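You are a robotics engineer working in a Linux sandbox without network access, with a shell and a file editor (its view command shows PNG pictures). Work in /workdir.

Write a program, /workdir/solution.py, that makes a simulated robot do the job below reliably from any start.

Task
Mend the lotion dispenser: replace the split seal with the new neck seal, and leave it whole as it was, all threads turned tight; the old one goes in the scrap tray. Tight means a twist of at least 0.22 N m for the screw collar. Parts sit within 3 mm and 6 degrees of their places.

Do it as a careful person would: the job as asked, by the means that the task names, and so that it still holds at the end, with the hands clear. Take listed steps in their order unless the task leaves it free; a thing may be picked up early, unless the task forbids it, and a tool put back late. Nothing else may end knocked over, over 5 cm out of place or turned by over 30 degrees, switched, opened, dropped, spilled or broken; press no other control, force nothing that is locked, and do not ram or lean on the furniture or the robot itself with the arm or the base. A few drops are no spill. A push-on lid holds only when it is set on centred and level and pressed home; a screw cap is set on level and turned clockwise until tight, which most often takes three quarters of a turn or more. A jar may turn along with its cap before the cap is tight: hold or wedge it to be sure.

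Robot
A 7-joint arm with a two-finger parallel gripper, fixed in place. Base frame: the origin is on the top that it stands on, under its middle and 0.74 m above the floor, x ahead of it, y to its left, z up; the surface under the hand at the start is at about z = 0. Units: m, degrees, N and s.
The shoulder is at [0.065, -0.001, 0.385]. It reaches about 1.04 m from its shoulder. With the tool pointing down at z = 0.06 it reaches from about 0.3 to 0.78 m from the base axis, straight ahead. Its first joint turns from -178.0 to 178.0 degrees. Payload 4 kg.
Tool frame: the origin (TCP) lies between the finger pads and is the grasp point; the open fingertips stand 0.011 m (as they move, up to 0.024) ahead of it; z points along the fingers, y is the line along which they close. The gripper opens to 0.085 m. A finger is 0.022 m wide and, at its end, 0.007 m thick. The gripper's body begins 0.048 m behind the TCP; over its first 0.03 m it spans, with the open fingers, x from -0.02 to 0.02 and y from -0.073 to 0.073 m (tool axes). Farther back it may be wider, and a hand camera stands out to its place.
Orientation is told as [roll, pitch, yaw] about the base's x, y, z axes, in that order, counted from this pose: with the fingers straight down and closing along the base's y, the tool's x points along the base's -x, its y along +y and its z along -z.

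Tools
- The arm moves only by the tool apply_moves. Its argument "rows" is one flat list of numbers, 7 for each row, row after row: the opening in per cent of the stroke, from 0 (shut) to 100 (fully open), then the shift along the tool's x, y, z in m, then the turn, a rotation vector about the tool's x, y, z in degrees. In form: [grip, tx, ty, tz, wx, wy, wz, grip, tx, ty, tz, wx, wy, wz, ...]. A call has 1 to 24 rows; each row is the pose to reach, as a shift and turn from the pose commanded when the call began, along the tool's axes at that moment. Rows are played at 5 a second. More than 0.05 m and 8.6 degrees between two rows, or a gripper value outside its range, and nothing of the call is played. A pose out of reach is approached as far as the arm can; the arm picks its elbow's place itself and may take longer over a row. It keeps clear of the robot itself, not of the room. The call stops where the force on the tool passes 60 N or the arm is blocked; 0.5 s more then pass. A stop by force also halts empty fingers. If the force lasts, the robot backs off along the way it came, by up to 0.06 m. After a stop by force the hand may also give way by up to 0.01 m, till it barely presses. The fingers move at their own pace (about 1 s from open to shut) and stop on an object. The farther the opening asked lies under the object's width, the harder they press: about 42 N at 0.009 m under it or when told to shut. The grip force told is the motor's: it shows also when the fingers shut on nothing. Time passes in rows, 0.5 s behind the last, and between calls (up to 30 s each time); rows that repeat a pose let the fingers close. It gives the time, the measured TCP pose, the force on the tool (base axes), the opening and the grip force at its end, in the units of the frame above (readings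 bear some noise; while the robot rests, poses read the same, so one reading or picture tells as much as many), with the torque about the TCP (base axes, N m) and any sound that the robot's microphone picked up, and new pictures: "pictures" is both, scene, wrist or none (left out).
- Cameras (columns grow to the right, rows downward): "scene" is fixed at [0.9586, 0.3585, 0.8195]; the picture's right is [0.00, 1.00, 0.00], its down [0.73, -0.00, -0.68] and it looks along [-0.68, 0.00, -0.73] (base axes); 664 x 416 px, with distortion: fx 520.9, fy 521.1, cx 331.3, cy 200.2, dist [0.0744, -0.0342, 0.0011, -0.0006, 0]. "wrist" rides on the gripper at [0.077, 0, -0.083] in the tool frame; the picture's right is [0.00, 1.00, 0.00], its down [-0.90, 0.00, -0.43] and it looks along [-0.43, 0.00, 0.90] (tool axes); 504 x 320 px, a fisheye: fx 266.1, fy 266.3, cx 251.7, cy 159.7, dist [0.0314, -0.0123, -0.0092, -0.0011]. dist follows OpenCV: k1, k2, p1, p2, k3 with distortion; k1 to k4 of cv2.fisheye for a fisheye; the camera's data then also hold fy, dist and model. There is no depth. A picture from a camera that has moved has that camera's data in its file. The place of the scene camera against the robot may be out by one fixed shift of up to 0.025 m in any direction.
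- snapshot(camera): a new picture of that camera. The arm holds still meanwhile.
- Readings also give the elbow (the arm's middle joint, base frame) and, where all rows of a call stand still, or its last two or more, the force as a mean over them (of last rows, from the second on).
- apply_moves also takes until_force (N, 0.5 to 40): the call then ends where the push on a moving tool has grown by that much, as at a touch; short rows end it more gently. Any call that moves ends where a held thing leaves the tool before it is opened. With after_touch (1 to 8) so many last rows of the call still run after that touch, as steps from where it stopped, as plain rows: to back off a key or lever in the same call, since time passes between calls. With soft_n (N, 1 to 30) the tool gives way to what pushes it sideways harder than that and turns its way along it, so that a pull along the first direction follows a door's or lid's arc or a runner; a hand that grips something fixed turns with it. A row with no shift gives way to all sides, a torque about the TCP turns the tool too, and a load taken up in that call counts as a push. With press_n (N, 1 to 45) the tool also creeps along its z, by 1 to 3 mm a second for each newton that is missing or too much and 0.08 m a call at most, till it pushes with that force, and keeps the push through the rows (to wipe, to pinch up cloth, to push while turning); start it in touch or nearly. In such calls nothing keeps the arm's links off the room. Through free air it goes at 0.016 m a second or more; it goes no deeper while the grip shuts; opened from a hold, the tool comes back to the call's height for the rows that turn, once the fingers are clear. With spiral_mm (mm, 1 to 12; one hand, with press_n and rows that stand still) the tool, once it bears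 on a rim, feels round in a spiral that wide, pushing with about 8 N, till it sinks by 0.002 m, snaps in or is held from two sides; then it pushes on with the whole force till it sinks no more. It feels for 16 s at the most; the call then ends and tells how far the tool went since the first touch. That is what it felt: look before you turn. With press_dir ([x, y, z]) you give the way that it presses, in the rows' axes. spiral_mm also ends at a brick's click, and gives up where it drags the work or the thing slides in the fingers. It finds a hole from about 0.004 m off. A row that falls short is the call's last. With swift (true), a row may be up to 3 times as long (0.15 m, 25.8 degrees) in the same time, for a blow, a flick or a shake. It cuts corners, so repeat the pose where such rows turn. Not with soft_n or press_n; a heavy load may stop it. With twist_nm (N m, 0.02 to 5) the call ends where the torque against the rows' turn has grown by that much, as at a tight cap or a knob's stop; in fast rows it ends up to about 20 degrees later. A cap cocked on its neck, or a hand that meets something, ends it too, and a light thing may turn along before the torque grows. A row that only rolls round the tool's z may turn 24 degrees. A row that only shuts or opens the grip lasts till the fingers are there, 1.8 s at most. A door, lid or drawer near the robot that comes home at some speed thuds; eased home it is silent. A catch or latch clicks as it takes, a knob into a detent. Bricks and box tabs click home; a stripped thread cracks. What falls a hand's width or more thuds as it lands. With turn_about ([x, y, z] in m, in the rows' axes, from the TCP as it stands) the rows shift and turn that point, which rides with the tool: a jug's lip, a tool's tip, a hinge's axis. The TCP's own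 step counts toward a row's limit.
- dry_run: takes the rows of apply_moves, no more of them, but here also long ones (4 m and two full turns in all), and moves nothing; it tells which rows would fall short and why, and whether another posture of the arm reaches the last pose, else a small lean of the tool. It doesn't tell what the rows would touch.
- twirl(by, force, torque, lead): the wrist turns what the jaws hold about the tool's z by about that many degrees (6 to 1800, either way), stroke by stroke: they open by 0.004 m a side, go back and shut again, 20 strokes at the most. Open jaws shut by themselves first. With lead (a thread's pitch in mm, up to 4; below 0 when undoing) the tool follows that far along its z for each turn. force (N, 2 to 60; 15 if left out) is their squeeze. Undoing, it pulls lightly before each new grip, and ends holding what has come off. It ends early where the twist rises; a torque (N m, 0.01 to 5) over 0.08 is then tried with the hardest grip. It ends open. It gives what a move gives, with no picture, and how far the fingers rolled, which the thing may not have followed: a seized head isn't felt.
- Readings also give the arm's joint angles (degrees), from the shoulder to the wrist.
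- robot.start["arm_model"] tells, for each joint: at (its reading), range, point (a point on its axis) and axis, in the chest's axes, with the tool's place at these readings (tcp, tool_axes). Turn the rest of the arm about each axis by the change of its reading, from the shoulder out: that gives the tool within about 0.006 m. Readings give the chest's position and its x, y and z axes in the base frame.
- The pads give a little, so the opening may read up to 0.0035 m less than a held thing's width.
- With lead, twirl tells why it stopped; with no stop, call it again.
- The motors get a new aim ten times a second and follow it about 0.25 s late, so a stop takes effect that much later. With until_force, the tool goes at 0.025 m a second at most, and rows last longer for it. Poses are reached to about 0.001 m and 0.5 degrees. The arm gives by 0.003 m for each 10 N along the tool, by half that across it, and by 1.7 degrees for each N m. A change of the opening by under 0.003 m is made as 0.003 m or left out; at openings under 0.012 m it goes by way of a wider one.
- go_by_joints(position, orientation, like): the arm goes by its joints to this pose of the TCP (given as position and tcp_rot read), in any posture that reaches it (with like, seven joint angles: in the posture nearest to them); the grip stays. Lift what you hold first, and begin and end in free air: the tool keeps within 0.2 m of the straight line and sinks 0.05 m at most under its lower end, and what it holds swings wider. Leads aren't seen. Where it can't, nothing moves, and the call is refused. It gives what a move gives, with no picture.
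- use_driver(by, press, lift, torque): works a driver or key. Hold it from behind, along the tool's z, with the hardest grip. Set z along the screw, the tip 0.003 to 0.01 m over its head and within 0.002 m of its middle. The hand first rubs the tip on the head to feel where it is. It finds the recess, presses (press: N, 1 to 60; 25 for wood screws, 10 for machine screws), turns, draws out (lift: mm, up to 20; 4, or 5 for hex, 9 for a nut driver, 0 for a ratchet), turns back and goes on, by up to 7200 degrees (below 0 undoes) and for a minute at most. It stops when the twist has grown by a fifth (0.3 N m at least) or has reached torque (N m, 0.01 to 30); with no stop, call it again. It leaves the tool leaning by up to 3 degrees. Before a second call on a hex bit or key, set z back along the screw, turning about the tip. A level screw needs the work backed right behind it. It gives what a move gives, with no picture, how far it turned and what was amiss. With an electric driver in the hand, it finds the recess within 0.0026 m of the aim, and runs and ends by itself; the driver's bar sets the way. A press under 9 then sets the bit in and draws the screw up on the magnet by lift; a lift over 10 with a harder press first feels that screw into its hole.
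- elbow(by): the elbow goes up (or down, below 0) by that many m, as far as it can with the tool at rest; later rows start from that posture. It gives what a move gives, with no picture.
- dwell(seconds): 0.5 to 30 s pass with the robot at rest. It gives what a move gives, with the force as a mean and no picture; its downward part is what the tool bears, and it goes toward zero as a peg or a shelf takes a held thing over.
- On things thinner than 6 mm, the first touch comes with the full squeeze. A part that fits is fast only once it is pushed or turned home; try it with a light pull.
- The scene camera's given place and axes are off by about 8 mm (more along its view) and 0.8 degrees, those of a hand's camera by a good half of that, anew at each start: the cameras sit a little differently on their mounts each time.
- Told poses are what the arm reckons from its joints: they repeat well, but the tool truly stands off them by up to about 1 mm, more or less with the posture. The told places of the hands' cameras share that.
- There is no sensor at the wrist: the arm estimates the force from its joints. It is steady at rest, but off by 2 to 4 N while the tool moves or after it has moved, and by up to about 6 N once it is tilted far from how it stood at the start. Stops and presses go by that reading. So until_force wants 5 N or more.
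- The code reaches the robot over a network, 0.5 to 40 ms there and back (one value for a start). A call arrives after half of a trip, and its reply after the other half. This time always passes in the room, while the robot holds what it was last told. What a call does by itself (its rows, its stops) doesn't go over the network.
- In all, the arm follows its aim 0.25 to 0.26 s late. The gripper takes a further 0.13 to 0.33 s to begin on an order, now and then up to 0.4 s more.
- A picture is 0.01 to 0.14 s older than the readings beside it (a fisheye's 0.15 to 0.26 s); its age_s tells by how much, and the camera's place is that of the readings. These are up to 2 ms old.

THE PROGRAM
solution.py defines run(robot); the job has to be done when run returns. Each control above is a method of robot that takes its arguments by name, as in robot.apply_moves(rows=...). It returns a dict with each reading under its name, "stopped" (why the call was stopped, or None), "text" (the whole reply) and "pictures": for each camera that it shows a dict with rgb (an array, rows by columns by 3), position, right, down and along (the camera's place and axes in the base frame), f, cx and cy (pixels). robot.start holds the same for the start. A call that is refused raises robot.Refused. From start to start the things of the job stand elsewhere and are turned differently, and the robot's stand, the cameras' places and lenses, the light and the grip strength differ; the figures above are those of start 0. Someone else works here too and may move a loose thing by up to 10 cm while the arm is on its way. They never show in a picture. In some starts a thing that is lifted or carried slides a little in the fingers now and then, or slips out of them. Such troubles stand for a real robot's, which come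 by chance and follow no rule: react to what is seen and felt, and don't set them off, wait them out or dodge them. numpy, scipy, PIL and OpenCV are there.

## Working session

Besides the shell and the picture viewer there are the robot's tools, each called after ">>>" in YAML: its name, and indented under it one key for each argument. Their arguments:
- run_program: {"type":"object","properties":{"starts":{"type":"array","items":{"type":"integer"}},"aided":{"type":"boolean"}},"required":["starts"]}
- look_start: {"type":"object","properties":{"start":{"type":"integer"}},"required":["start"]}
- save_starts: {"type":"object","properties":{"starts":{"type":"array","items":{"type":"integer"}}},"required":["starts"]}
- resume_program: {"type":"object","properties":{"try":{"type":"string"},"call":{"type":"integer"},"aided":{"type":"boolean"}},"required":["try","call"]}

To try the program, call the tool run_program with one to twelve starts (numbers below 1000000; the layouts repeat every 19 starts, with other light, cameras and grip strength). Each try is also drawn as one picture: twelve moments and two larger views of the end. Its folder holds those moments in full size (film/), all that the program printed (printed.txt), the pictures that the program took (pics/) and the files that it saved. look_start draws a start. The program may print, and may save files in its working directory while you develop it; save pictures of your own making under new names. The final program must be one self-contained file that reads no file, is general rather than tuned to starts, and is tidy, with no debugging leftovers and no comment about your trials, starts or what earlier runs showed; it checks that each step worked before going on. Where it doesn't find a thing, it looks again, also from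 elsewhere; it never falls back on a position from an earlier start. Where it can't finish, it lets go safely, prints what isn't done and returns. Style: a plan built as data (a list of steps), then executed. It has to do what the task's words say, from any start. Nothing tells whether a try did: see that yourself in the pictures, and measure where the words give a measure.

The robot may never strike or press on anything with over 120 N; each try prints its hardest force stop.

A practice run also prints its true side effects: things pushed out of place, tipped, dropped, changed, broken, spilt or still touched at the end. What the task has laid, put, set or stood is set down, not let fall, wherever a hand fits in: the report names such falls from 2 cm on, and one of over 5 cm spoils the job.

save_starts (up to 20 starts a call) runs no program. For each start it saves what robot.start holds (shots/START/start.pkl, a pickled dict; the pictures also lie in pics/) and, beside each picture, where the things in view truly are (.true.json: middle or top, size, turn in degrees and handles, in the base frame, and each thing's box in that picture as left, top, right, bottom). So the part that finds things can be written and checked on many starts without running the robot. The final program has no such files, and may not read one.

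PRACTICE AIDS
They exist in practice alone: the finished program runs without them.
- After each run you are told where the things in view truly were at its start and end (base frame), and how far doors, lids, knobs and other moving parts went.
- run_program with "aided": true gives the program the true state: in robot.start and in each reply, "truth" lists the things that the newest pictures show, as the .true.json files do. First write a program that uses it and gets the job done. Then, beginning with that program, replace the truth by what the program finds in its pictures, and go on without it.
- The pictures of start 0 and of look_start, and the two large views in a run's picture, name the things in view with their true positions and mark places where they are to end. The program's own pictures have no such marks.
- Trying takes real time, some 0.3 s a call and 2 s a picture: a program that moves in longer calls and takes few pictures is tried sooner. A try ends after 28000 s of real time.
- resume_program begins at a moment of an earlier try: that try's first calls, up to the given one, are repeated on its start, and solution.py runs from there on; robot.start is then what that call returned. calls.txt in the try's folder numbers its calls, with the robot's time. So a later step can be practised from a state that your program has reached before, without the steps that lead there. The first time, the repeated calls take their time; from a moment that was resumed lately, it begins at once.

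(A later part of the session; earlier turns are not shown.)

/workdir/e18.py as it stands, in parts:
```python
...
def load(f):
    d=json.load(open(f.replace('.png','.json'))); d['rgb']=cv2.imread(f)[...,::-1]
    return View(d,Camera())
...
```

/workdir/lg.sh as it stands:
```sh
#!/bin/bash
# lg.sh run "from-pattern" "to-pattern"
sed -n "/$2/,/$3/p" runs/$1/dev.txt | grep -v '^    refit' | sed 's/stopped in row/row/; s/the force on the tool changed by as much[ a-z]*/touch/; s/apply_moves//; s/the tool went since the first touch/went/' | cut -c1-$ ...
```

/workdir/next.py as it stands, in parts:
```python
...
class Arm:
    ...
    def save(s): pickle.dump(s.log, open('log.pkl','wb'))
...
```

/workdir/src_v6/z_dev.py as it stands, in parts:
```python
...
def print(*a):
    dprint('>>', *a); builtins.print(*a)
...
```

```bash
cd /workdir && ./lg.sh 037_start218 "== put the pump back" "Stopped" 170 | tail -32; echo; ./lg.sh 037_start218 "== unscrew" "== lift" 170 | head -30;  ./lg.sh 037_start218 "== fit the new" "== put" 170 | head -20
```

```text
    inspect [90] #584 pump True [-256.5, 381.5, 21.2] tilt 80 err [0.9, -0.1, -0.0] tilt 79.7/79
    choose_grip pump w22 lean 55U roll -148 strain 10 at [-288.0, 371.0, 28.0]
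    #587 1108.3   {'out of reach, approached as far as the arm can': "row 6 (row 6: the arm would meet the robot's body; short by 0.002 m and 6.0 degrees)"} [-0.2946, 0.3
    #588 1109.0   {'out of reach, approached as far as the arm can': "row 1 (row 1: the arm would meet the robot's body; short by 0.002 m and 6.0 degrees)"} [-0.2946, 0.3
    change_posture #591 (0,)
    #593 1126.5   {'out of reach, approached as far as the arm can': "row 4 (row 4: the arm would meet the robot's body; short by 0.021 m and 3.0 degrees)"} [-0.1815, 0.4
    #594 1127.2   {'out of reach, approached as far as the arm can': "row 1 (row 1: the arm would meet the robot's body; short by 0.031 m and 5.0 degrees)"} [-0.1807, 0.4
    choose_grip pump w22 lean 55U roll -148 strain 10 at [-288.0, 371.0, 28.0]
    #595 1128.2   {'out of reach, approached as far as the arm can': "row 1 (row 1: the arm would meet the robot's body; short by 0.031 m and 5.0 degrees)"} [-0.1807, 0.4
    #596 1128.9   {'out of reach, approached as far as the arm can': "row 1 (row 1: the arm would meet the robot's body; short by 0.031 m and 5.0 degrees)"} [-0.1807, 0.4
    change_posture #601 (0,)
    #603 1146.5   {'out of reach, approached as far as the arm can': "row 4 (row 4: the arm would meet the robot's body; short by 0.021 m and 3.0 degrees)"} [-0.1803, 0.4
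    #604 1147.2   {'out of reach, approached as far as the arm can': "row 1 (row 1: the arm would meet the robot's body; short by 0.031 m and 5.0 degrees)"} [-0.1803, 0.4
    choose_grip pump w22 lean 55U roll -148 strain 10 at [-288.0, 371.0, 28.0]
    #605 1148.3   {'out of reach, approached as far as the arm can': "row 1 (row 1: the arm would meet the robot's body; short by 0.031 m and 5.0 degrees)"} [-0.1803, 0.4
    #606 1149.0   {'out of reach, approached as far as the arm can': "row 1 (row 1: the arm would meet the robot's body; short by 0.031 m and 5.0 degrees)"} [-0.1802, 0.4
    change_posture #611 (0,)
    #613 1167.0   {'out of reach, approached as far as the arm can': "row 4 (row 4: the arm would meet the robot's body; short by 0.021 m and 3.0 degrees)"} [-0.1806, 0.4
    #614 1167.7   {'out of reach, approached as far as the arm can': "row 1 (row 1: the arm would meet the robot's body; short by 0.031 m and 5.0 degrees)"} [-0.1809, 0.4
    choose_grip pump w22 lean 55U roll -148 strain 10 at [-288.0, 371.0, 28.0]
    #615 1168.7   {'out of reach, approached as far as the arm can': "row 1 (row 1: the arm would meet the robot's body; short by 0.031 m and 5.0 degrees)"} [-0.1809, 0.4
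    #616 1169.5   {'out of reach, approached as far as the arm can': "row 1 (row 1: the arm would meet the robot's body; short by 0.031 m and 5.0 degrees)"} [-0.1809, 0.4
    change_posture #621 (0,)
    #623 1187.0   {'out of reach, approached as far as the arm can': "row 4 (row 4: the arm would meet the robot's body; short by 0.011 m and 2.0 degrees)"} [-0.1895, 0.4
    #624 1187.7   {'out of reach, approached as far as the arm can': "row 1 (row 1: the arm would meet the robot's body; short by 0.029 m and 4.0 degrees)"} [-0.1897, 0.4
    choose_grip pump w22 lean 55U roll -148 strain 10 at [-288.0, 371.0, 28.0]
    #625 1188.8   {'out of reach, approached as far as the arm can': "row 1 (row 1: the arm would meet the robot's body; short by 0.029 m and 4.0 degrees)"} [-0.1897, 0.4
    #626 1189.5   {'out of reach, approached as far as the arm can': "row 1 (row 1: the arm would meet the robot's body; short by 0.029 m and 4.0 degrees)"} [-0.1897, 0.4
    change_posture #632 (0,)
    #634 1208.5   {'out of reach, approached as far as the arm can': "row 4 (row 4: the arm would meet the robot's body; short by 0.021 m and 3.0 degrees)"} [-0.1798, 0.4
    #635 1210.0   {'out of reach, approached as far as the arm can': "row 1 (row 1: the arm would meet the robot's body; short by 0.031 m and 5.0 degrees)"} [-0.1801, 0.4
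>> Stopped: the pump cannot be made out. Not done: put the pump back; set the collar on; turn the collar tight; look at the stem; press the head on.

== unscrew the collar #54 t=84.9
    choose_grip collar w56 lean 0D roll 0 strain 0 at [170.0, 537.0, 150.0]
    measure [13] collar 0.78 [169.7, 537.6, 121.0] err [-0.3, 0.6, 0.0] tilt 0.0/0
    choose_grip collar w56 lean 0D roll -0 strain 0 at [170.0, 538.0, 150.0]
    #63 156.7 twirl it has come off its thread and is still held {'fingers rolled': -740.0} [0.1695, 0.5371, 0.161] [-0.3, 0.3, -0.3] 0.0549
    check_hold [14] collar in hand [0.9, 0.2, 27.5] [0.1, -0.6, 0.3] sc 0.82 w 0.0549 f 32.7 err [0.3, -0.2, 0.5] tilt 0.1/0
    choose_stop table tilt 0 lean 1D roll 0 strain 0 at [-20.0, 559.0, 28.0]
INJECT collar #76 from [-0.05, 0.07, 0.19] to [-0.044, 0.384, 0.014] tilt 180
>>   collar: injected drop
    recover #79 held None [87.0, 546.0, 233.0]
    inspect [27] #133 collar True [-132.5, 776.6, 28.0] tilt 180 err [0.5, -0.4, 0.0] tilt 180.0/180
    choose_grip collar w56 lean 65U roll -0 strain 0 at [-130.0, 765.0, 21.0]
    measure [28] collar 0.80 [-132.2, 776.7, 28.0] err [0.8, -0.3, 0.0] tilt 180.0/180
    choose_grip collar w56 lean 65U roll -0 strain 0 at [-129.0, 765.0, 21.0]
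    check_hold [29] collar in hand [12.5, 0.5, 6.8] [-0.1, -114.5, 0.0] sc 0.77 w 0.0555 f 32.1 err [1.1, -1.2, 0.7] tilt 179.5/180
    choose_stop table tilt 55 lean 59D roll 20 strain 7 at [-65.0, 556.0, 43.0]
    check_hold [30] collar in hand [12.8, 0.7, 7.2] [-0.1, -113.9, 0.1] sc 0.73 w 0.0555 f 32.0 err [-1.7, -0.4, 0.1] tilt 54.8/56
    lower -1.1
    #166 315.3   {'out of reach, approached as far as the arm can': "row 1 (row 1: the arm would meet the robot's body; short by 0.002 m and 6.0 degrees)"} [-0.077, 0.533
    #167 316.2   {'out of reach, approached as far as the arm can': "row 1 (row 1: the arm would meet the robot's body; short by 0.002 m and 6.0 degrees)"} [-0.0768, 0.53
    #168 316.9   {'out of reach, approached as far as the arm can': "row 1 (row 1: the arm would meet the robot's body; short by 0.023 m and 0.0 degrees)"} [-0.0769, 0.53
    change_posture #172 (0,)
    inspect [36] #197 collar True [-74.4, 554.6, 0.0] tilt 0 err [-0.4, -0.4, 0.0] tilt 0.0/0
    choose_grip collar w56 lean 0D roll -0 strain 0 at [-74.0, 555.0, 29.0]
    measure [37] collar 0.79 [-74.2, 554.4, 0.0] err [-0.2, -0.6, 0.0] tilt 0.0/0
    choose_grip collar w56 lean 0D roll 0 strain 0 at [-74.0, 554.0, 29.0]
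    check_hold [38] collar in hand [0.8, 0.5, 27.4] [0.2, -0.0, 0.2] sc 0.77 w 0.0555 f 32.4 err [0.1, 0.1, 1.7] tilt 0.1/0
    choose_stop table tilt 0 lean 0D roll 0 strain 0 at [-20.0, 559.0, 27.0]
    check_hold [39] collar in hand [1.1, 0.6, 27.2] [0.4, -0.2, 0.2] sc 0.84 w 0.0555 f 32.2 err [0.3, 0.5, 1.0] tilt 0.7/0
    #216 384.5  row 7: touch{} [-0.0203, 0.5592, 0.0289] [-0.2, 0.6, 1.5] 0.0555
== fit the new seal #277 t=459.6
    choose_grip new seal w45 lean 0D roll -0 strain 0 at [286.0, 629.0, 30.0]
    measure [51] new seal 0.95 [284.9, 628.1, 0.0] err [-0.1, 0.1, -0.2] tilt 0.0/0
    choose_grip new seal w45 lean 0D roll 0 strain 0 at [285.0, 628.0, 30.0]
>>   new seal: the fingers have not got the new seal as they should
    recover #288 held None [285.0, 628.0, 75.0]
    inspect [57] #312 new seal True [301.4, 682.3, 0.0] tilt 0 err [0.4, 0.3, -0.2] tilt 0.0/0
    choose_grip new seal w45 lean 5U roll -0 strain 9 at [301.0, 681.0, 30.0]
    measure [58] new seal 0.98 [301.3, 682.3, 0.0] err [0.4, 0.3, -0.2] tilt 0.0/0
    choose_grip new seal w45 lean 5U roll -0 strain 9 at [301.0, 681.0, 30.0]
    check_hold [59] new seal in hand [-0.1, 0.0, 28.5] [0.1, 3.8, 0.2] sc 0.97 w 0.0411 f 2.4 err [-0.2, 0.6, 1.8] tilt 1.1/0
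    choose_stop bottle tilt 0 lean 4U roll 0 strain 0 at [170.0, 536.0, 155.0]
    check_hold [60] new seal in hand [0.8, -0.0, 28.0] [0.2, 3.7, 0.2] sc 0.96 w 0.0411 f 2.7 err [0.0, 1.5, 2.4] tilt 0.2/1
    #331 544.3  row 7: touch{} [0.1695, 0.5357, 0.1556] [0.8, -0.2, 1.7] 0.0411
    lower 0.7
    #336 553.6  row 20: touch{} [0.1703, 0.5377, 0.1665] [0.3, 0.0, 0.4] 0.03
    measure [61] new seal 0.98 [169.7, 536.6, 127.0] err [-0.2, -0.3, -0.2] tilt 0.0/0
== put the pump back #340 t=557.3
```

View /workdir/runs/037_start218/film.png

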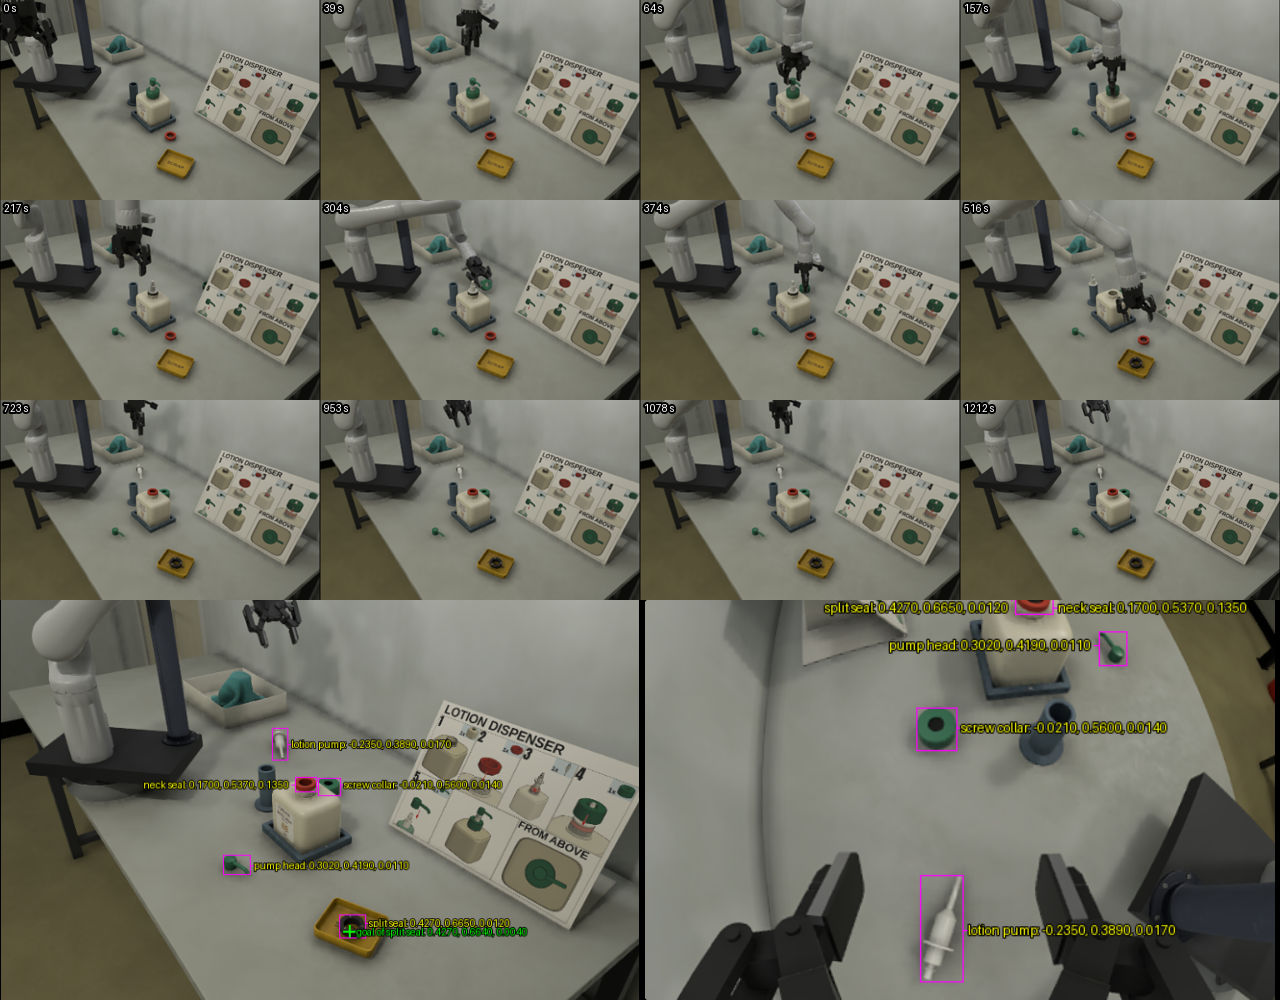

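```bash
cd /workdir && ./lg.sh 037_start225 "== set the collar" "== look at the stem" 150 | head -50; grep -n "robot's body" runs/03[4-7]*/dev.txt | cut -d: -f1 | uniq -c; python3 - <<'E'
from PIL import Image
a=Image.open('/workdir/runs/037_start218/pics/000_scene.png'); b=Image.open('/workdir/runs/037_start224/pics/000_scene.png')
w=Image.new('RGB',(1328,832)); 
w.paste(a.crop((0,0,332,208)).resize((664,416),Image.LANCZOS),(0,0)); w.paste(b.crop((0,0,332,208)).resize((664,416),Image.LANCZOS),(664,0))
w.paste(a,(0,416)); w.paste(b,(664,416)); w.save('/workdir/v/a.png')
E
```

```text
== set the collar on #382 t=718.1
    choose_grip collar w56 lean 0U roll 0 strain 0 at [620.0, 145.0, 29.0]
    measure [68] collar 0.79 [620.1, 144.4, 0.0] err [0.1, -1.6, 0.0] tilt 0.0/0
    choose_grip collar w56 lean 0U roll 0 strain 0 at [620.0, 144.0, 29.0]
>>   collar: the fingers have not got the collar as they should
    recover #395 held None [620.0, 144.0, 74.0]
    inspect [74] #439 collar True [666.4, 122.8, 0.0] tilt 0 err [0.4, -1.2, -0.0] tilt 0.0/0
    choose_grip collar w56 lean 0D roll -0 strain 0 at [666.0, 123.0, 29.0]
    measure [75] collar 0.79 [666.7, 122.7, 0.0] err [0.7, -1.3, -0.0] tilt 0.0/0
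    choose_grip collar w56 lean 0D roll 0 strain 0 at [667.0, 123.0, 29.0]
    check_hold [76] collar in hand [-0.9, 0.6, 29.3] [0.2, 0.5, -0.1] sc 0.66 w 0.0556 f 29.2 err [0.1, -1.7, 0.0] tilt 0.7/0
    choose_stop bottle tilt 0 lean 1U roll 1 strain 0 at [400.0, 110.0, 157.0]
    check_hold [77] collar in hand [0.6, 0.4, 27.7] [-0.0, 0.2, -0.1] sc 0.70 w 0.0556 f 29.6 err [1.2, -1.1, 1.5] tilt 0.4/1
>>   collar: the arm would come too near the shelf
    recover #463 held collar [399.0, 110.0, 190.0]
    choose_stop bottle tilt 0 lean 0U roll -0 strain 0 at [399.0, 109.0, 155.0]
INJECT collar #469 from [-0.0, -0.0, 0.24] to [-0.0, 0.0, 0.141] tilt 0
>>   collar: injected drop
    recover #472 held None [399.0, 109.0, 280.0]
    change_posture #482 (35,)
    inspect [84] #502 collar True [399.7, 108.3, 126.0] tilt 3 err [-0.3, -1.1, -1.0] tilt 2.7/0
    choose_grip collar w56 lean 0D roll -0 strain 0 at [400.0, 108.0, 155.0]
    measure [85] collar 0.74 [399.7, 107.9, 126.0] err [-0.3, -1.5, -1.0] tilt 2.7/0
    choose_grip collar w56 lean 0D roll 0 strain 0 at [400.0, 108.0, 155.0]
    #510 965.6 twirl  {'fingers rolled': -479.0} [0.3921, 0.118, 0.163] [2.0, -1.1, -0.2] 0.0696
    #511 994.6 twirl the grip shut on nothing {'fingers rolled': -52.0} [0.3618, 0.1094, 0.1664] [1.9, -1.9, 1.2] 0.0
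>>   collar: the collar does not come off
    recover #513 held None [362.0, 109.0, 212.0]
    inspect [91] #536 collar True [400.3, 108.4, 126.0] tilt 1 err [-0.4, -0.6, -1.0] tilt 1.3/0
    choose_grip collar w56 lean 0D roll 0 strain 0 at [400.0, 108.0, 155.0]
    measure [92] collar 0.72 [400.1, 108.3, 126.0] err [-0.6, -0.7, -1.0] tilt 1.3/0
    choose_grip collar w56 lean 0D roll -0 strain 0 at [400.0, 108.0, 155.0]
    #543 1131.2 twirl  {'fingers rolled': -771.0} [0.3989, 0.1079, 0.1666] [0.2, 0.1, 0.9] 0.0693
    #544 1158.5 twirl it has come off its thread and is still held {'fingers rolled': -181.0} [0.4023, 0.114, 0.174] [1.7, -0.6, 0.3] 0.0549
    check_hold [93] collar in hand [7.3, 0.1, 41.4] [-0.2, -0.3, 0.2] sc 0.78 w 0.0549 f 27.6 err [-0.9, -1.5, 0.8] tilt 0.6/0
    choose_stop bottle tilt 0 lean 0D roll -1 strain 0 at [393.0, 107.0, 169.0]
    check_hold [94] collar in hand [7.0, 0.2, 40.8] [-0.2, -0.3, 0.2] sc 0.67 w 0.0549 f 28.7 err [1.0, -0.1, 1.1] tilt 0.1/1
    #557 1188.8  row 7: touch{} [0.3941, 0.1078, 0.1693] [0.8, -1.1, 2.0] 0.0549
    lower 1.0
    measure [95] collar 0.73 [400.6, 109.3, 127.5] err [0.6, -0.7, 0.5] tilt 0.0/0
== turn the collar tight #561 t=1192.5
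    choose_grip collar w56 lean 0D roll 0 strain 0 at [401.0, 109.0, 156.0]
    measure [96] collar 0.70 [400.4, 109.4, 127.5] err [0.4, -0.6, 0.5] tilt 0.0/0
    choose_grip collar w56 lean 0D roll 0 strain 0 at [400.0, 109.0, 156.0]
    #567 1268.7 twirl the twist at the wrist rose to the torque asked for {'fingers rolled': 773.0} [0.4001, 0.1097, 0.1507] [1.9, -0.6, -0.7] 0.0689
== look at the stem #576 t=1278.4
     65 runs/037_start218/dev.txt
     15 runs/037_start221/dev.txt
```

View /workdir/v/a.png

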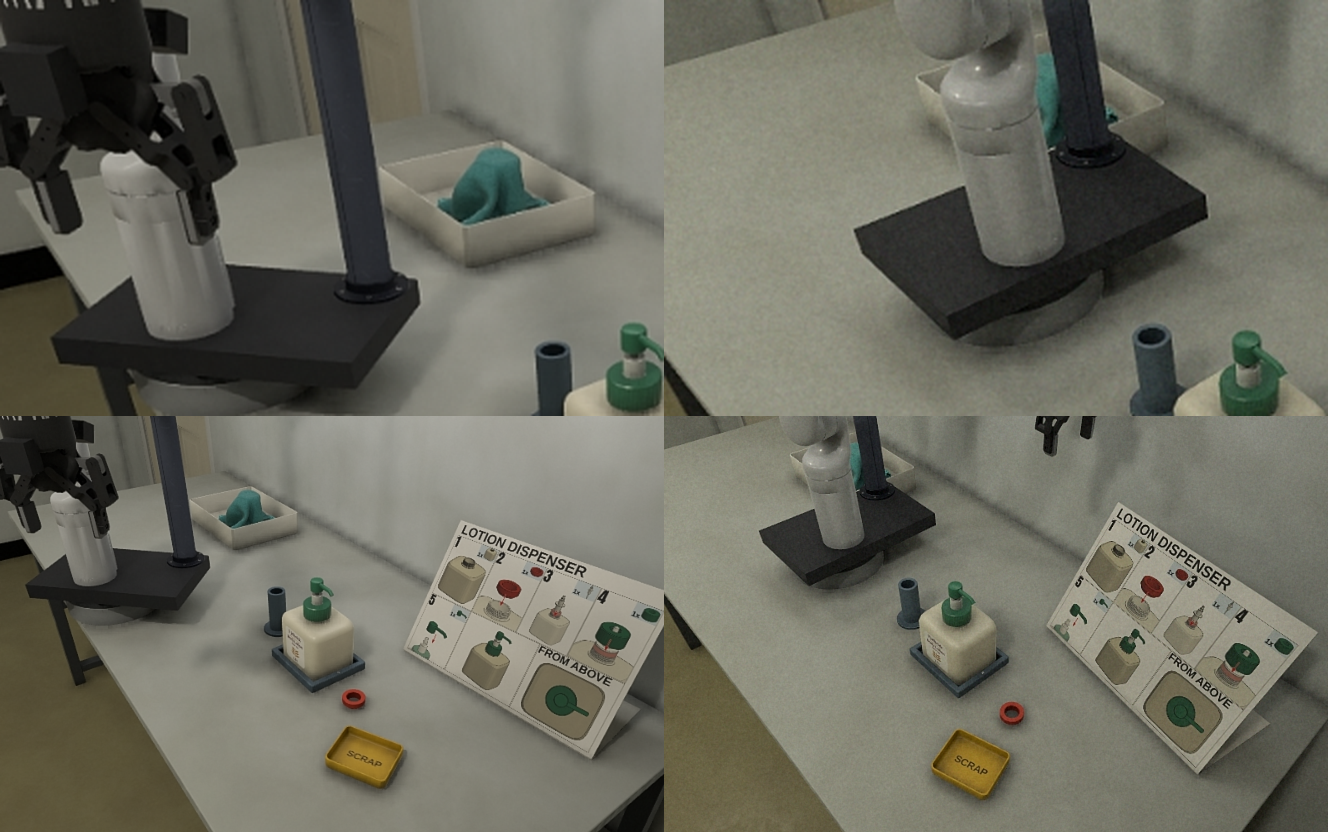

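```bash
cd /workdir && cat > e45.py <<'E'
import json, numpy as np, cv2
def ray(f, px):
    d = json.load(open(f)); K = np.array([[d['f'],0,d['cx']],[0,d.get('fy',d['f']),d['cy']],[0,0,1]])
    x = cv2.undistortPoints(np.array([[px]], float), K, np.array(d['dist']))[0,0]
    return np.array(d['position']), x[0]*np.array(d['right'])+x[1]*np.array(d['down'])+np.array(d['along'])
for f, px in (('runs/037_start218/pics/000_scene.json',(185,143.5)), ('runs/037_start224/pics/000_scene.json',(213,75))):
    o, d = ray(f, px)
    for z in (0.1, 0.11, 0.12): print(f[5:17], z, np.round(o + d*(z-o[2])/d[2], 3))
    o, d2 = ray(f, (px[0]+13, px[1])); print(np.linalg.norm(d2-d)*(0.11-o[2])/d[2])
E
python3 e45.py; grep -h -B2 "robot's body" runs/037_start221/dev.txt | sed "s/{'out of reach, approached as far as the arm can': //; s/the arm would meet the robot's body//" | cut -c1-150 | head -30;  grep -h "robot's body" runs/037_start218/dev.txt | sed "s/{'out of reach, approached as far as the arm can': //; s/the arm would meet the robot's body//" | cut -c1-150 | head -22
```

```text
037_start218 0.1 [-0.088  0.147  0.1  ]
037_start218 0.11 [-0.069  0.156  0.11 ]
037_start218 0.12 [-0.05   0.166  0.12 ]
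0.03180588767993769
037_start224 0.1 [-0.082  0.17   0.1  ]
037_start224 0.11 [-0.066  0.162  0.11 ]
037_start224 0.12 [-0.051  0.153  0.12 ]
0.03320356777731809
    inspect [65] #360 pump True [7.3, 530.3, 20.7] tilt 80 err [-0.9, 0.6, -0.6] tilt 79.8/80
    choose_grip pump w22 lean 55U roll -14 strain 36 at [2.0, 497.0, 28.0]
    #363 673.0 apply_moves  "row 2 (row 2: ; short by 0.003 m and 5.0 degrees)"} [-0.0037, 0.468, 0.1179] [0.0, 0.6, 0.6] 0.0499
    #364 673.7 apply_moves  "row 1 (row 1: ; short by 0.004 m and 5.0 degrees)"} [-0.0036, 0.468, 0.1177] [0.0, 0.6, 0.6] 0.0499
    #368 682.5 elbow  'row 1'} [0.2397, 0.5382, 0.4102] [-0.1, -0.6, 0.3] 0.0499
    change_posture #370 (35,)
    #371 709.7 apply_moves  "row 8 (row 8: ; short by 0.022 m and 4.0 degrees)"} [0.015, 0.467, 0.3091] [0.3, 0.1, -0.8] 0.0499
    #372 710.5 apply_moves  "row 1 (row 1: ; short by 0.022 m and 5.0 degrees)"} [0.0147, 0.4672, 0.3093] [0.1, 0.1, -0.7] 0.0499
    choose_grip pump w22 lean 59D roll 19 strain 70 at [-4.0, 498.0, 37.0]
    #374 717.2 apply_moves  "row 15 (row 15: ; short by 0.001 m and 3.0 degrees)"} [-0.0105, 0.4638, 0.303] [1.1, 0.6, 0.0] 0.0499
    #375 717.9 apply_moves  "row 1 (row 1: ; short by 0.001 m and 5.0 degrees)"} [-0.0105, 0.4639, 0.303] [1.4, 0.8, 0.1] 0.0499
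    change_posture #378 (35,)
    #380 734.8 apply_moves  "row 5 (row 5: ; short by 0.01 m and 6.0 degrees)"} [0.0081, 0.4713, 0.3116] [0.1, 0.0, 1.6] 0.0499
    #381 735.6 apply_moves  "row 1 (row 1: ; short by 0.01 m and 5.0 degrees)"} [0.0072, 0.4708, 0.3119] [0.4, -0.2, 1.2] 0.0499
    choose_grip pump w22 lean 55U roll -14 strain 36 at [2.0, 497.0, 28.0]
    #383 744.0 apply_moves  "row 16 (row 16: ; short by 0.001 m and 5.0 degrees)"} [-0.0033, 0.4619, 0.3008] [-0.4, 0.0, 0.1] 0.0499
    #384 744.8 apply_moves  "row 1 (row 1: ; short by 0.001 m and 5.0 degrees)"} [-0.0033, 0.462, 0.3009] [-0.1, 0.1, 0.2] 0.0499
    change_posture #387 (35,)
    #388 767.3 apply_moves  "row 8 (row 8: ; short by 0.022 m and 4.0 degrees)"} [0.0153, 0.4676, 0.3071] [0.2, -0.6, 0.0] 0.0499
    #389 768.0 apply_moves  "row 1 (row 1: ; short by 0.022 m and 4.0 degrees)"} [0.0155, 0.4678, 0.3074] [0.2, -0.4, 0.1] 0.0499
    choose_grip pump w22 lean 59U roll -161 strain 77 at [-4.0, 498.0, 37.0]
    #390 769.4 apply_moves  "row 1 (row 1: ; short by 0.005 m and 4.0 degrees)"} [0.0156, 0.4678, 0.3074] [0.2, -0.5, 0.0] 0.0499
    #391 770.1 apply_moves  "row 1 (row 1: ; short by 0.005 m and 4.0 degrees)"} [0.0156, 0.4678, 0.3074] [0.2, -0.5, 0.0] 0.0499
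    #392 770.9 apply_moves  "row 1 (row 1: ; short by 0.03 m and 0.0 degrees)"} [0.0155, 0.4678, 0.3118] [0.3, -0.8, -0.7] 0.0499
    #166 315.3 apply_moves  "row 1 (row 1: ; short by 0.002 m and 6.0 degrees)"} [-0.077, 0.5339, 0.3295] [0.7, -0.1, -0.1] 0.0852
    #167 316.2 apply_moves  "row 1 (row 1: ; short by 0.002 m and 6.0 degrees)"} [-0.0768, 0.5338, 0.3298] [0.8, 1.3, -1.2] 0.0852
    #168 316.9 apply_moves  "row 1 (row 1: ; short by 0.023 m and 0.0 degrees)"} [-0.0769, 0.5339, 0.3331] [0.4, 0.1, -2.0] 0.0852
    #431 754.6 apply_moves  "row 6 (row 6: ; short by 0.002 m and 6.0 degrees)"} [-0.2943, 0.3683, 0.1183] [1.3, 0.8, 1.2] 0.0504
    #432 755.3 apply_moves  "row 1 (row 1: ; short by 0.002 m and 6.0 degrees)"} [-0.2943, 0.3683, 0.1181] [1.0, 0.5, 0.6] 0.0504
    #437 772.3 apply_moves  "row 4 (row 4: ; short by 0.022 m and 3.0 degrees)"} [-0.1792, 0.4113, 0.3321] [2.0, 1.3, -0.5] 0.0504
    #438 773.0 apply_moves  "row 1 (row 1: ; short by 0.031 m and 5.0 degrees)"} [-0.179, 0.4113, 0.3319] [2.0, 1.3, -0.5] 0.0504
    #439 774.0 apply_moves  "row 1 (row 1: ; short by 0.031 m and 5.0 degrees)"} [-0.179, 0.4113, 0.332] [2.0, 1.3, -0.5] 0.0504
    #440 774.8 apply_moves  "row 1 (row 1: ; short by 0.031 m and 5.0 degrees)"} [-0.179, 0.4113, 0.332] [2.0, 1.3, -0.5] 0.0504
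    #447 795.4 apply_moves  "row 4 (row 4: ; short by 0.011 m and 2.0 degrees)"} [-0.188, 0.4077, 0.3299] [1.1, 0.7, 1.1] 0.0504
    #448 796.9 apply_moves  "row 1 (row 1: ; short by 0.029 m and 4.0 degrees)"} [-0.1895, 0.4073, 0.3303] [0.1, 0.3, 0.5] 0.0504
    #449 797.9 apply_moves  "row 1 (row 1: ; short by 0.029 m and 4.0 degrees)"} [-0.1894, 0.4073, 0.3302] [0.2, 0.3, 0.6] 0.0504
    #450 798.6 apply_moves  "row 1 (row 1: ; short by 0.029 m and 4.0 degrees)"} [-0.1894, 0.4073, 0.3302] [0.1, 0.3, 0.5] 0.0504
    #458 816.9 apply_moves  "row 4 (row 4: ; short by 0.021 m and 3.0 degrees)"} [-0.1811, 0.4105, 0.3317] [0.2, 1.5, 1.2] 0.0504
    #459 817.7 apply_moves  "row 1 (row 1: ; short by 0.031 m and 5.0 degrees)"} [-0.181, 0.4106, 0.3317] [0.2, 1.3, 1.1] 0.0504
    #460 818.7 apply_moves  "row 1 (row 1: ; short by 0.031 m and 5.0 degrees)"} [-0.1809, 0.4106, 0.3316] [0.3, 1.4, 1.3] 0.0504
    #461 819.4 apply_moves  "row 1 (row 1: ; short by 0.031 m and 5.0 degrees)"} [-0.1809, 0.4106, 0.3316] [0.2, 1.3, 1.2] 0.0504
    #468 835.9 apply_moves  "row 4 (row 4: ; short by 0.021 m and 3.0 degrees)"} [-0.1808, 0.4105, 0.332] [0.9, 0.7, 0.8] 0.0504
    #469 836.6 apply_moves  "row 1 (row 1: ; short by 0.031 m and 5.0 degrees)"} [-0.1809, 0.4104, 0.3319] [0.9, 0.7, 0.8] 0.0504
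    #470 837.6 apply_moves  "row 1 (row 1: ; short by 0.031 m and 5.0 degrees)"} [-0.1809, 0.4104, 0.3319] [0.8, 0.7, 0.8] 0.0504
    #471 838.3 apply_moves  "row 1 (row 1: ; short by 0.031 m and 5.0 degrees)"} [-0.1809, 0.4104, 0.3319] [0.9, 0.7, 0.7] 0.0504
    #478 858.4 apply_moves  "row 4 (row 4: ; short by 0.011 m and 2.0 degrees)"} [-0.1893, 0.407, 0.3299] [1.1, 1.3, 0.7] 0.0504
```

```bash
cd /workdir && cat p1.py; cat e37.py; cat e43.py | head -40; sed -n 1,60p e39.py
```

```text
import re
def sub(path, old, new, count=1):
    s=open(path).read(); assert s.count(old)>=1, (path, old[:60]); assert count!=1 or s.count(old)==1, (path, 'many', old[:60]); open(path,'w').write(s.replace(old,new))
def between(path, start, end, new):
    s=open(path).read(); a=s.index(start); b=s.index(end,a) if end else len(s); open(path,'w').write(s[:a]+new+s[b:])
A,B,C,G,D=['src/'+n+'.py' for n in ('a_vis','b_room','c_arm','c_grip','d_job')]
# nominal plans on logged layouts, with slides in the fingers
from dv import *
from collections import Counter
for run in sys.argv[1:]:
    log=loadlog(run); V=[mkview(e) for e in log[:7]]
    job=Job.__new__(Job); job.room=room=Room(); job.held=None; job.spout_turn=0
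    for v in V[:6]: v.camera=V[6].camera; room.note_table(v)
    room.bench=V[6].poses['nest']; out=[]; seen=set()
    for e in log:
        if not e['tag'].endswith('locate') or e['tag'] in seen or e['tag'].startswith('turn'): continue
        seen.add(e['tag']); name=[n for n in PARTS if e['tag'].startswith(n)][0]
        where=[w for w in ('table','stand','tray','bottle') if (name+' '+w)[:12]==e['tag'][:-7]][0]
        room.poses={n:Pose(*p) for n,p in e['poses'].items()}; job.held=None
        pose=room.poses[name]; g=job.choose_grip(name,where); h,hold,job.handle=g.hand,g.hold,g.handle; del room.poses[name]; job.held=name; res=''
        for tilt,dz in ((0,0),(-3,0),(3,0),(-7,2),(7,2),(-14,3),(14,3)):
            part=(h*hold.inverse()).turned(turn(h.R[:,1]*tilt),pose.apply(PARTS[name].middle*UP)).shifted(-dz*MM*UP); job.hold=part.inverse()*h
            try: st,hp=job.choose_stop(where); res+='.' if st.where==where else st.where[0]
            except Trouble: res+='X'
        out.append(f'{name[:3]}{where[0]}{angle_between(h.axis,-UP):.0f}'+(res if res!='.'*7 else ''))
    print(run[4:],r1(room.bench.p[:2],2),' '.join(out),flush=True)
# routes with held parts on logged layouts
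from dv import *
class FakeArm(Arm):
    def __init__(s): pass
for run in sys.argv[1:]:
    log=loadlog(run); V=[mkview(e) for e in log[:7]]
    job=Job.__new__(Job); job.room=room=Room(); job.held=None; job.spout_turn=0; job.arm=arm=FakeArm()
    for v in V[:6]: v.camera=V[6].camera; room.note_table(v)
    room.bench=V[6].poses['nest']
    for a,b in zip(log,log[1:]):
        if a['held'] and b['held']:
            room.poses={n:Pose(*p) for n,p in a['poses'].items()}; job.held=a['held']; job.hold=Pose(*a['hold']); arm.aim=Pose(a['p'],a['R']); arm.opening=PARTS[job.held].shut
            arm.reply={'joint angles':[0]*6+[wrap(heading(arm.aim.R[:,0])-bearing(arm.aim.p))]}; t0=time.time()
            print(a['tag'][:12],[r1(room.bench.local(p.p)*1000,0) for p in (arm.aim,*job.route(Pose(b['p'],b['R'])))],[r1(room.obstacles().gap(Pose(e['p'],e['R']),hand_points(arm.opening))[0]*1000,0) for e in (a,b)])
# extract inspect cases (aided runs) -> v/cases.pkl
from dv import *
import os
cases=[]
for run in sorted(os.listdir('runs')):
    if int(run[:3])<25 or not os.path.exists(f'runs/{run}/log.pkl'): continue
    try: L=loadlog(run)
    except Exception: continue
    if len(L)<8 or not L[7].get('truth') or 'nest' not in L[7]['poses']: continue
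    i=7; truth={}; n0=len(cases)
    def names(e): return set(e['poses'])
    groups=[]
    for i in range(7,len(L)):
        e=L[i]
        for t in e.get('truth') or []: truth[NAME.get(t['name'],t['name'])]=t
        e['T']=dict(truth)
    i=8
    while i<len(L):
        e=L[i]
        if e['tag'].endswith('look_at') and L[i-1]['tag'].endswith('look_at') and not e['held']:
            name=[n for n in PARTS if e['tag'].startswith(n)]
            if name and name[0] in e['poses'] and (name[0] not in L[i-1]['poses']):
                name=name[0]; j=i
                while j<len(L) and L[j]['tag'].endswith('look_at') and name in L[j]['poses'] and np.allclose(L[j]['poses'][name][0],e['poses'][name][0]): j+=1
                far=[k for k in range(max(i-3,0),i) if L[k]['tag'].endswith('look_at') and name not in L[k]['poses']]
                cases.append(dict(run=run,name=name,far=[L[k] for k in far],close=L[i:j],first=L[:7],truth=L[j-1]['T'].get(name),i=i)); i=j; continue
        i+=1
    for c in cases[n0:]: pickle.dump(c,open(f'v/cases/{run}_{c["i"]:03d}.pkl','wb')); c.clear()
print(len(cases))
```

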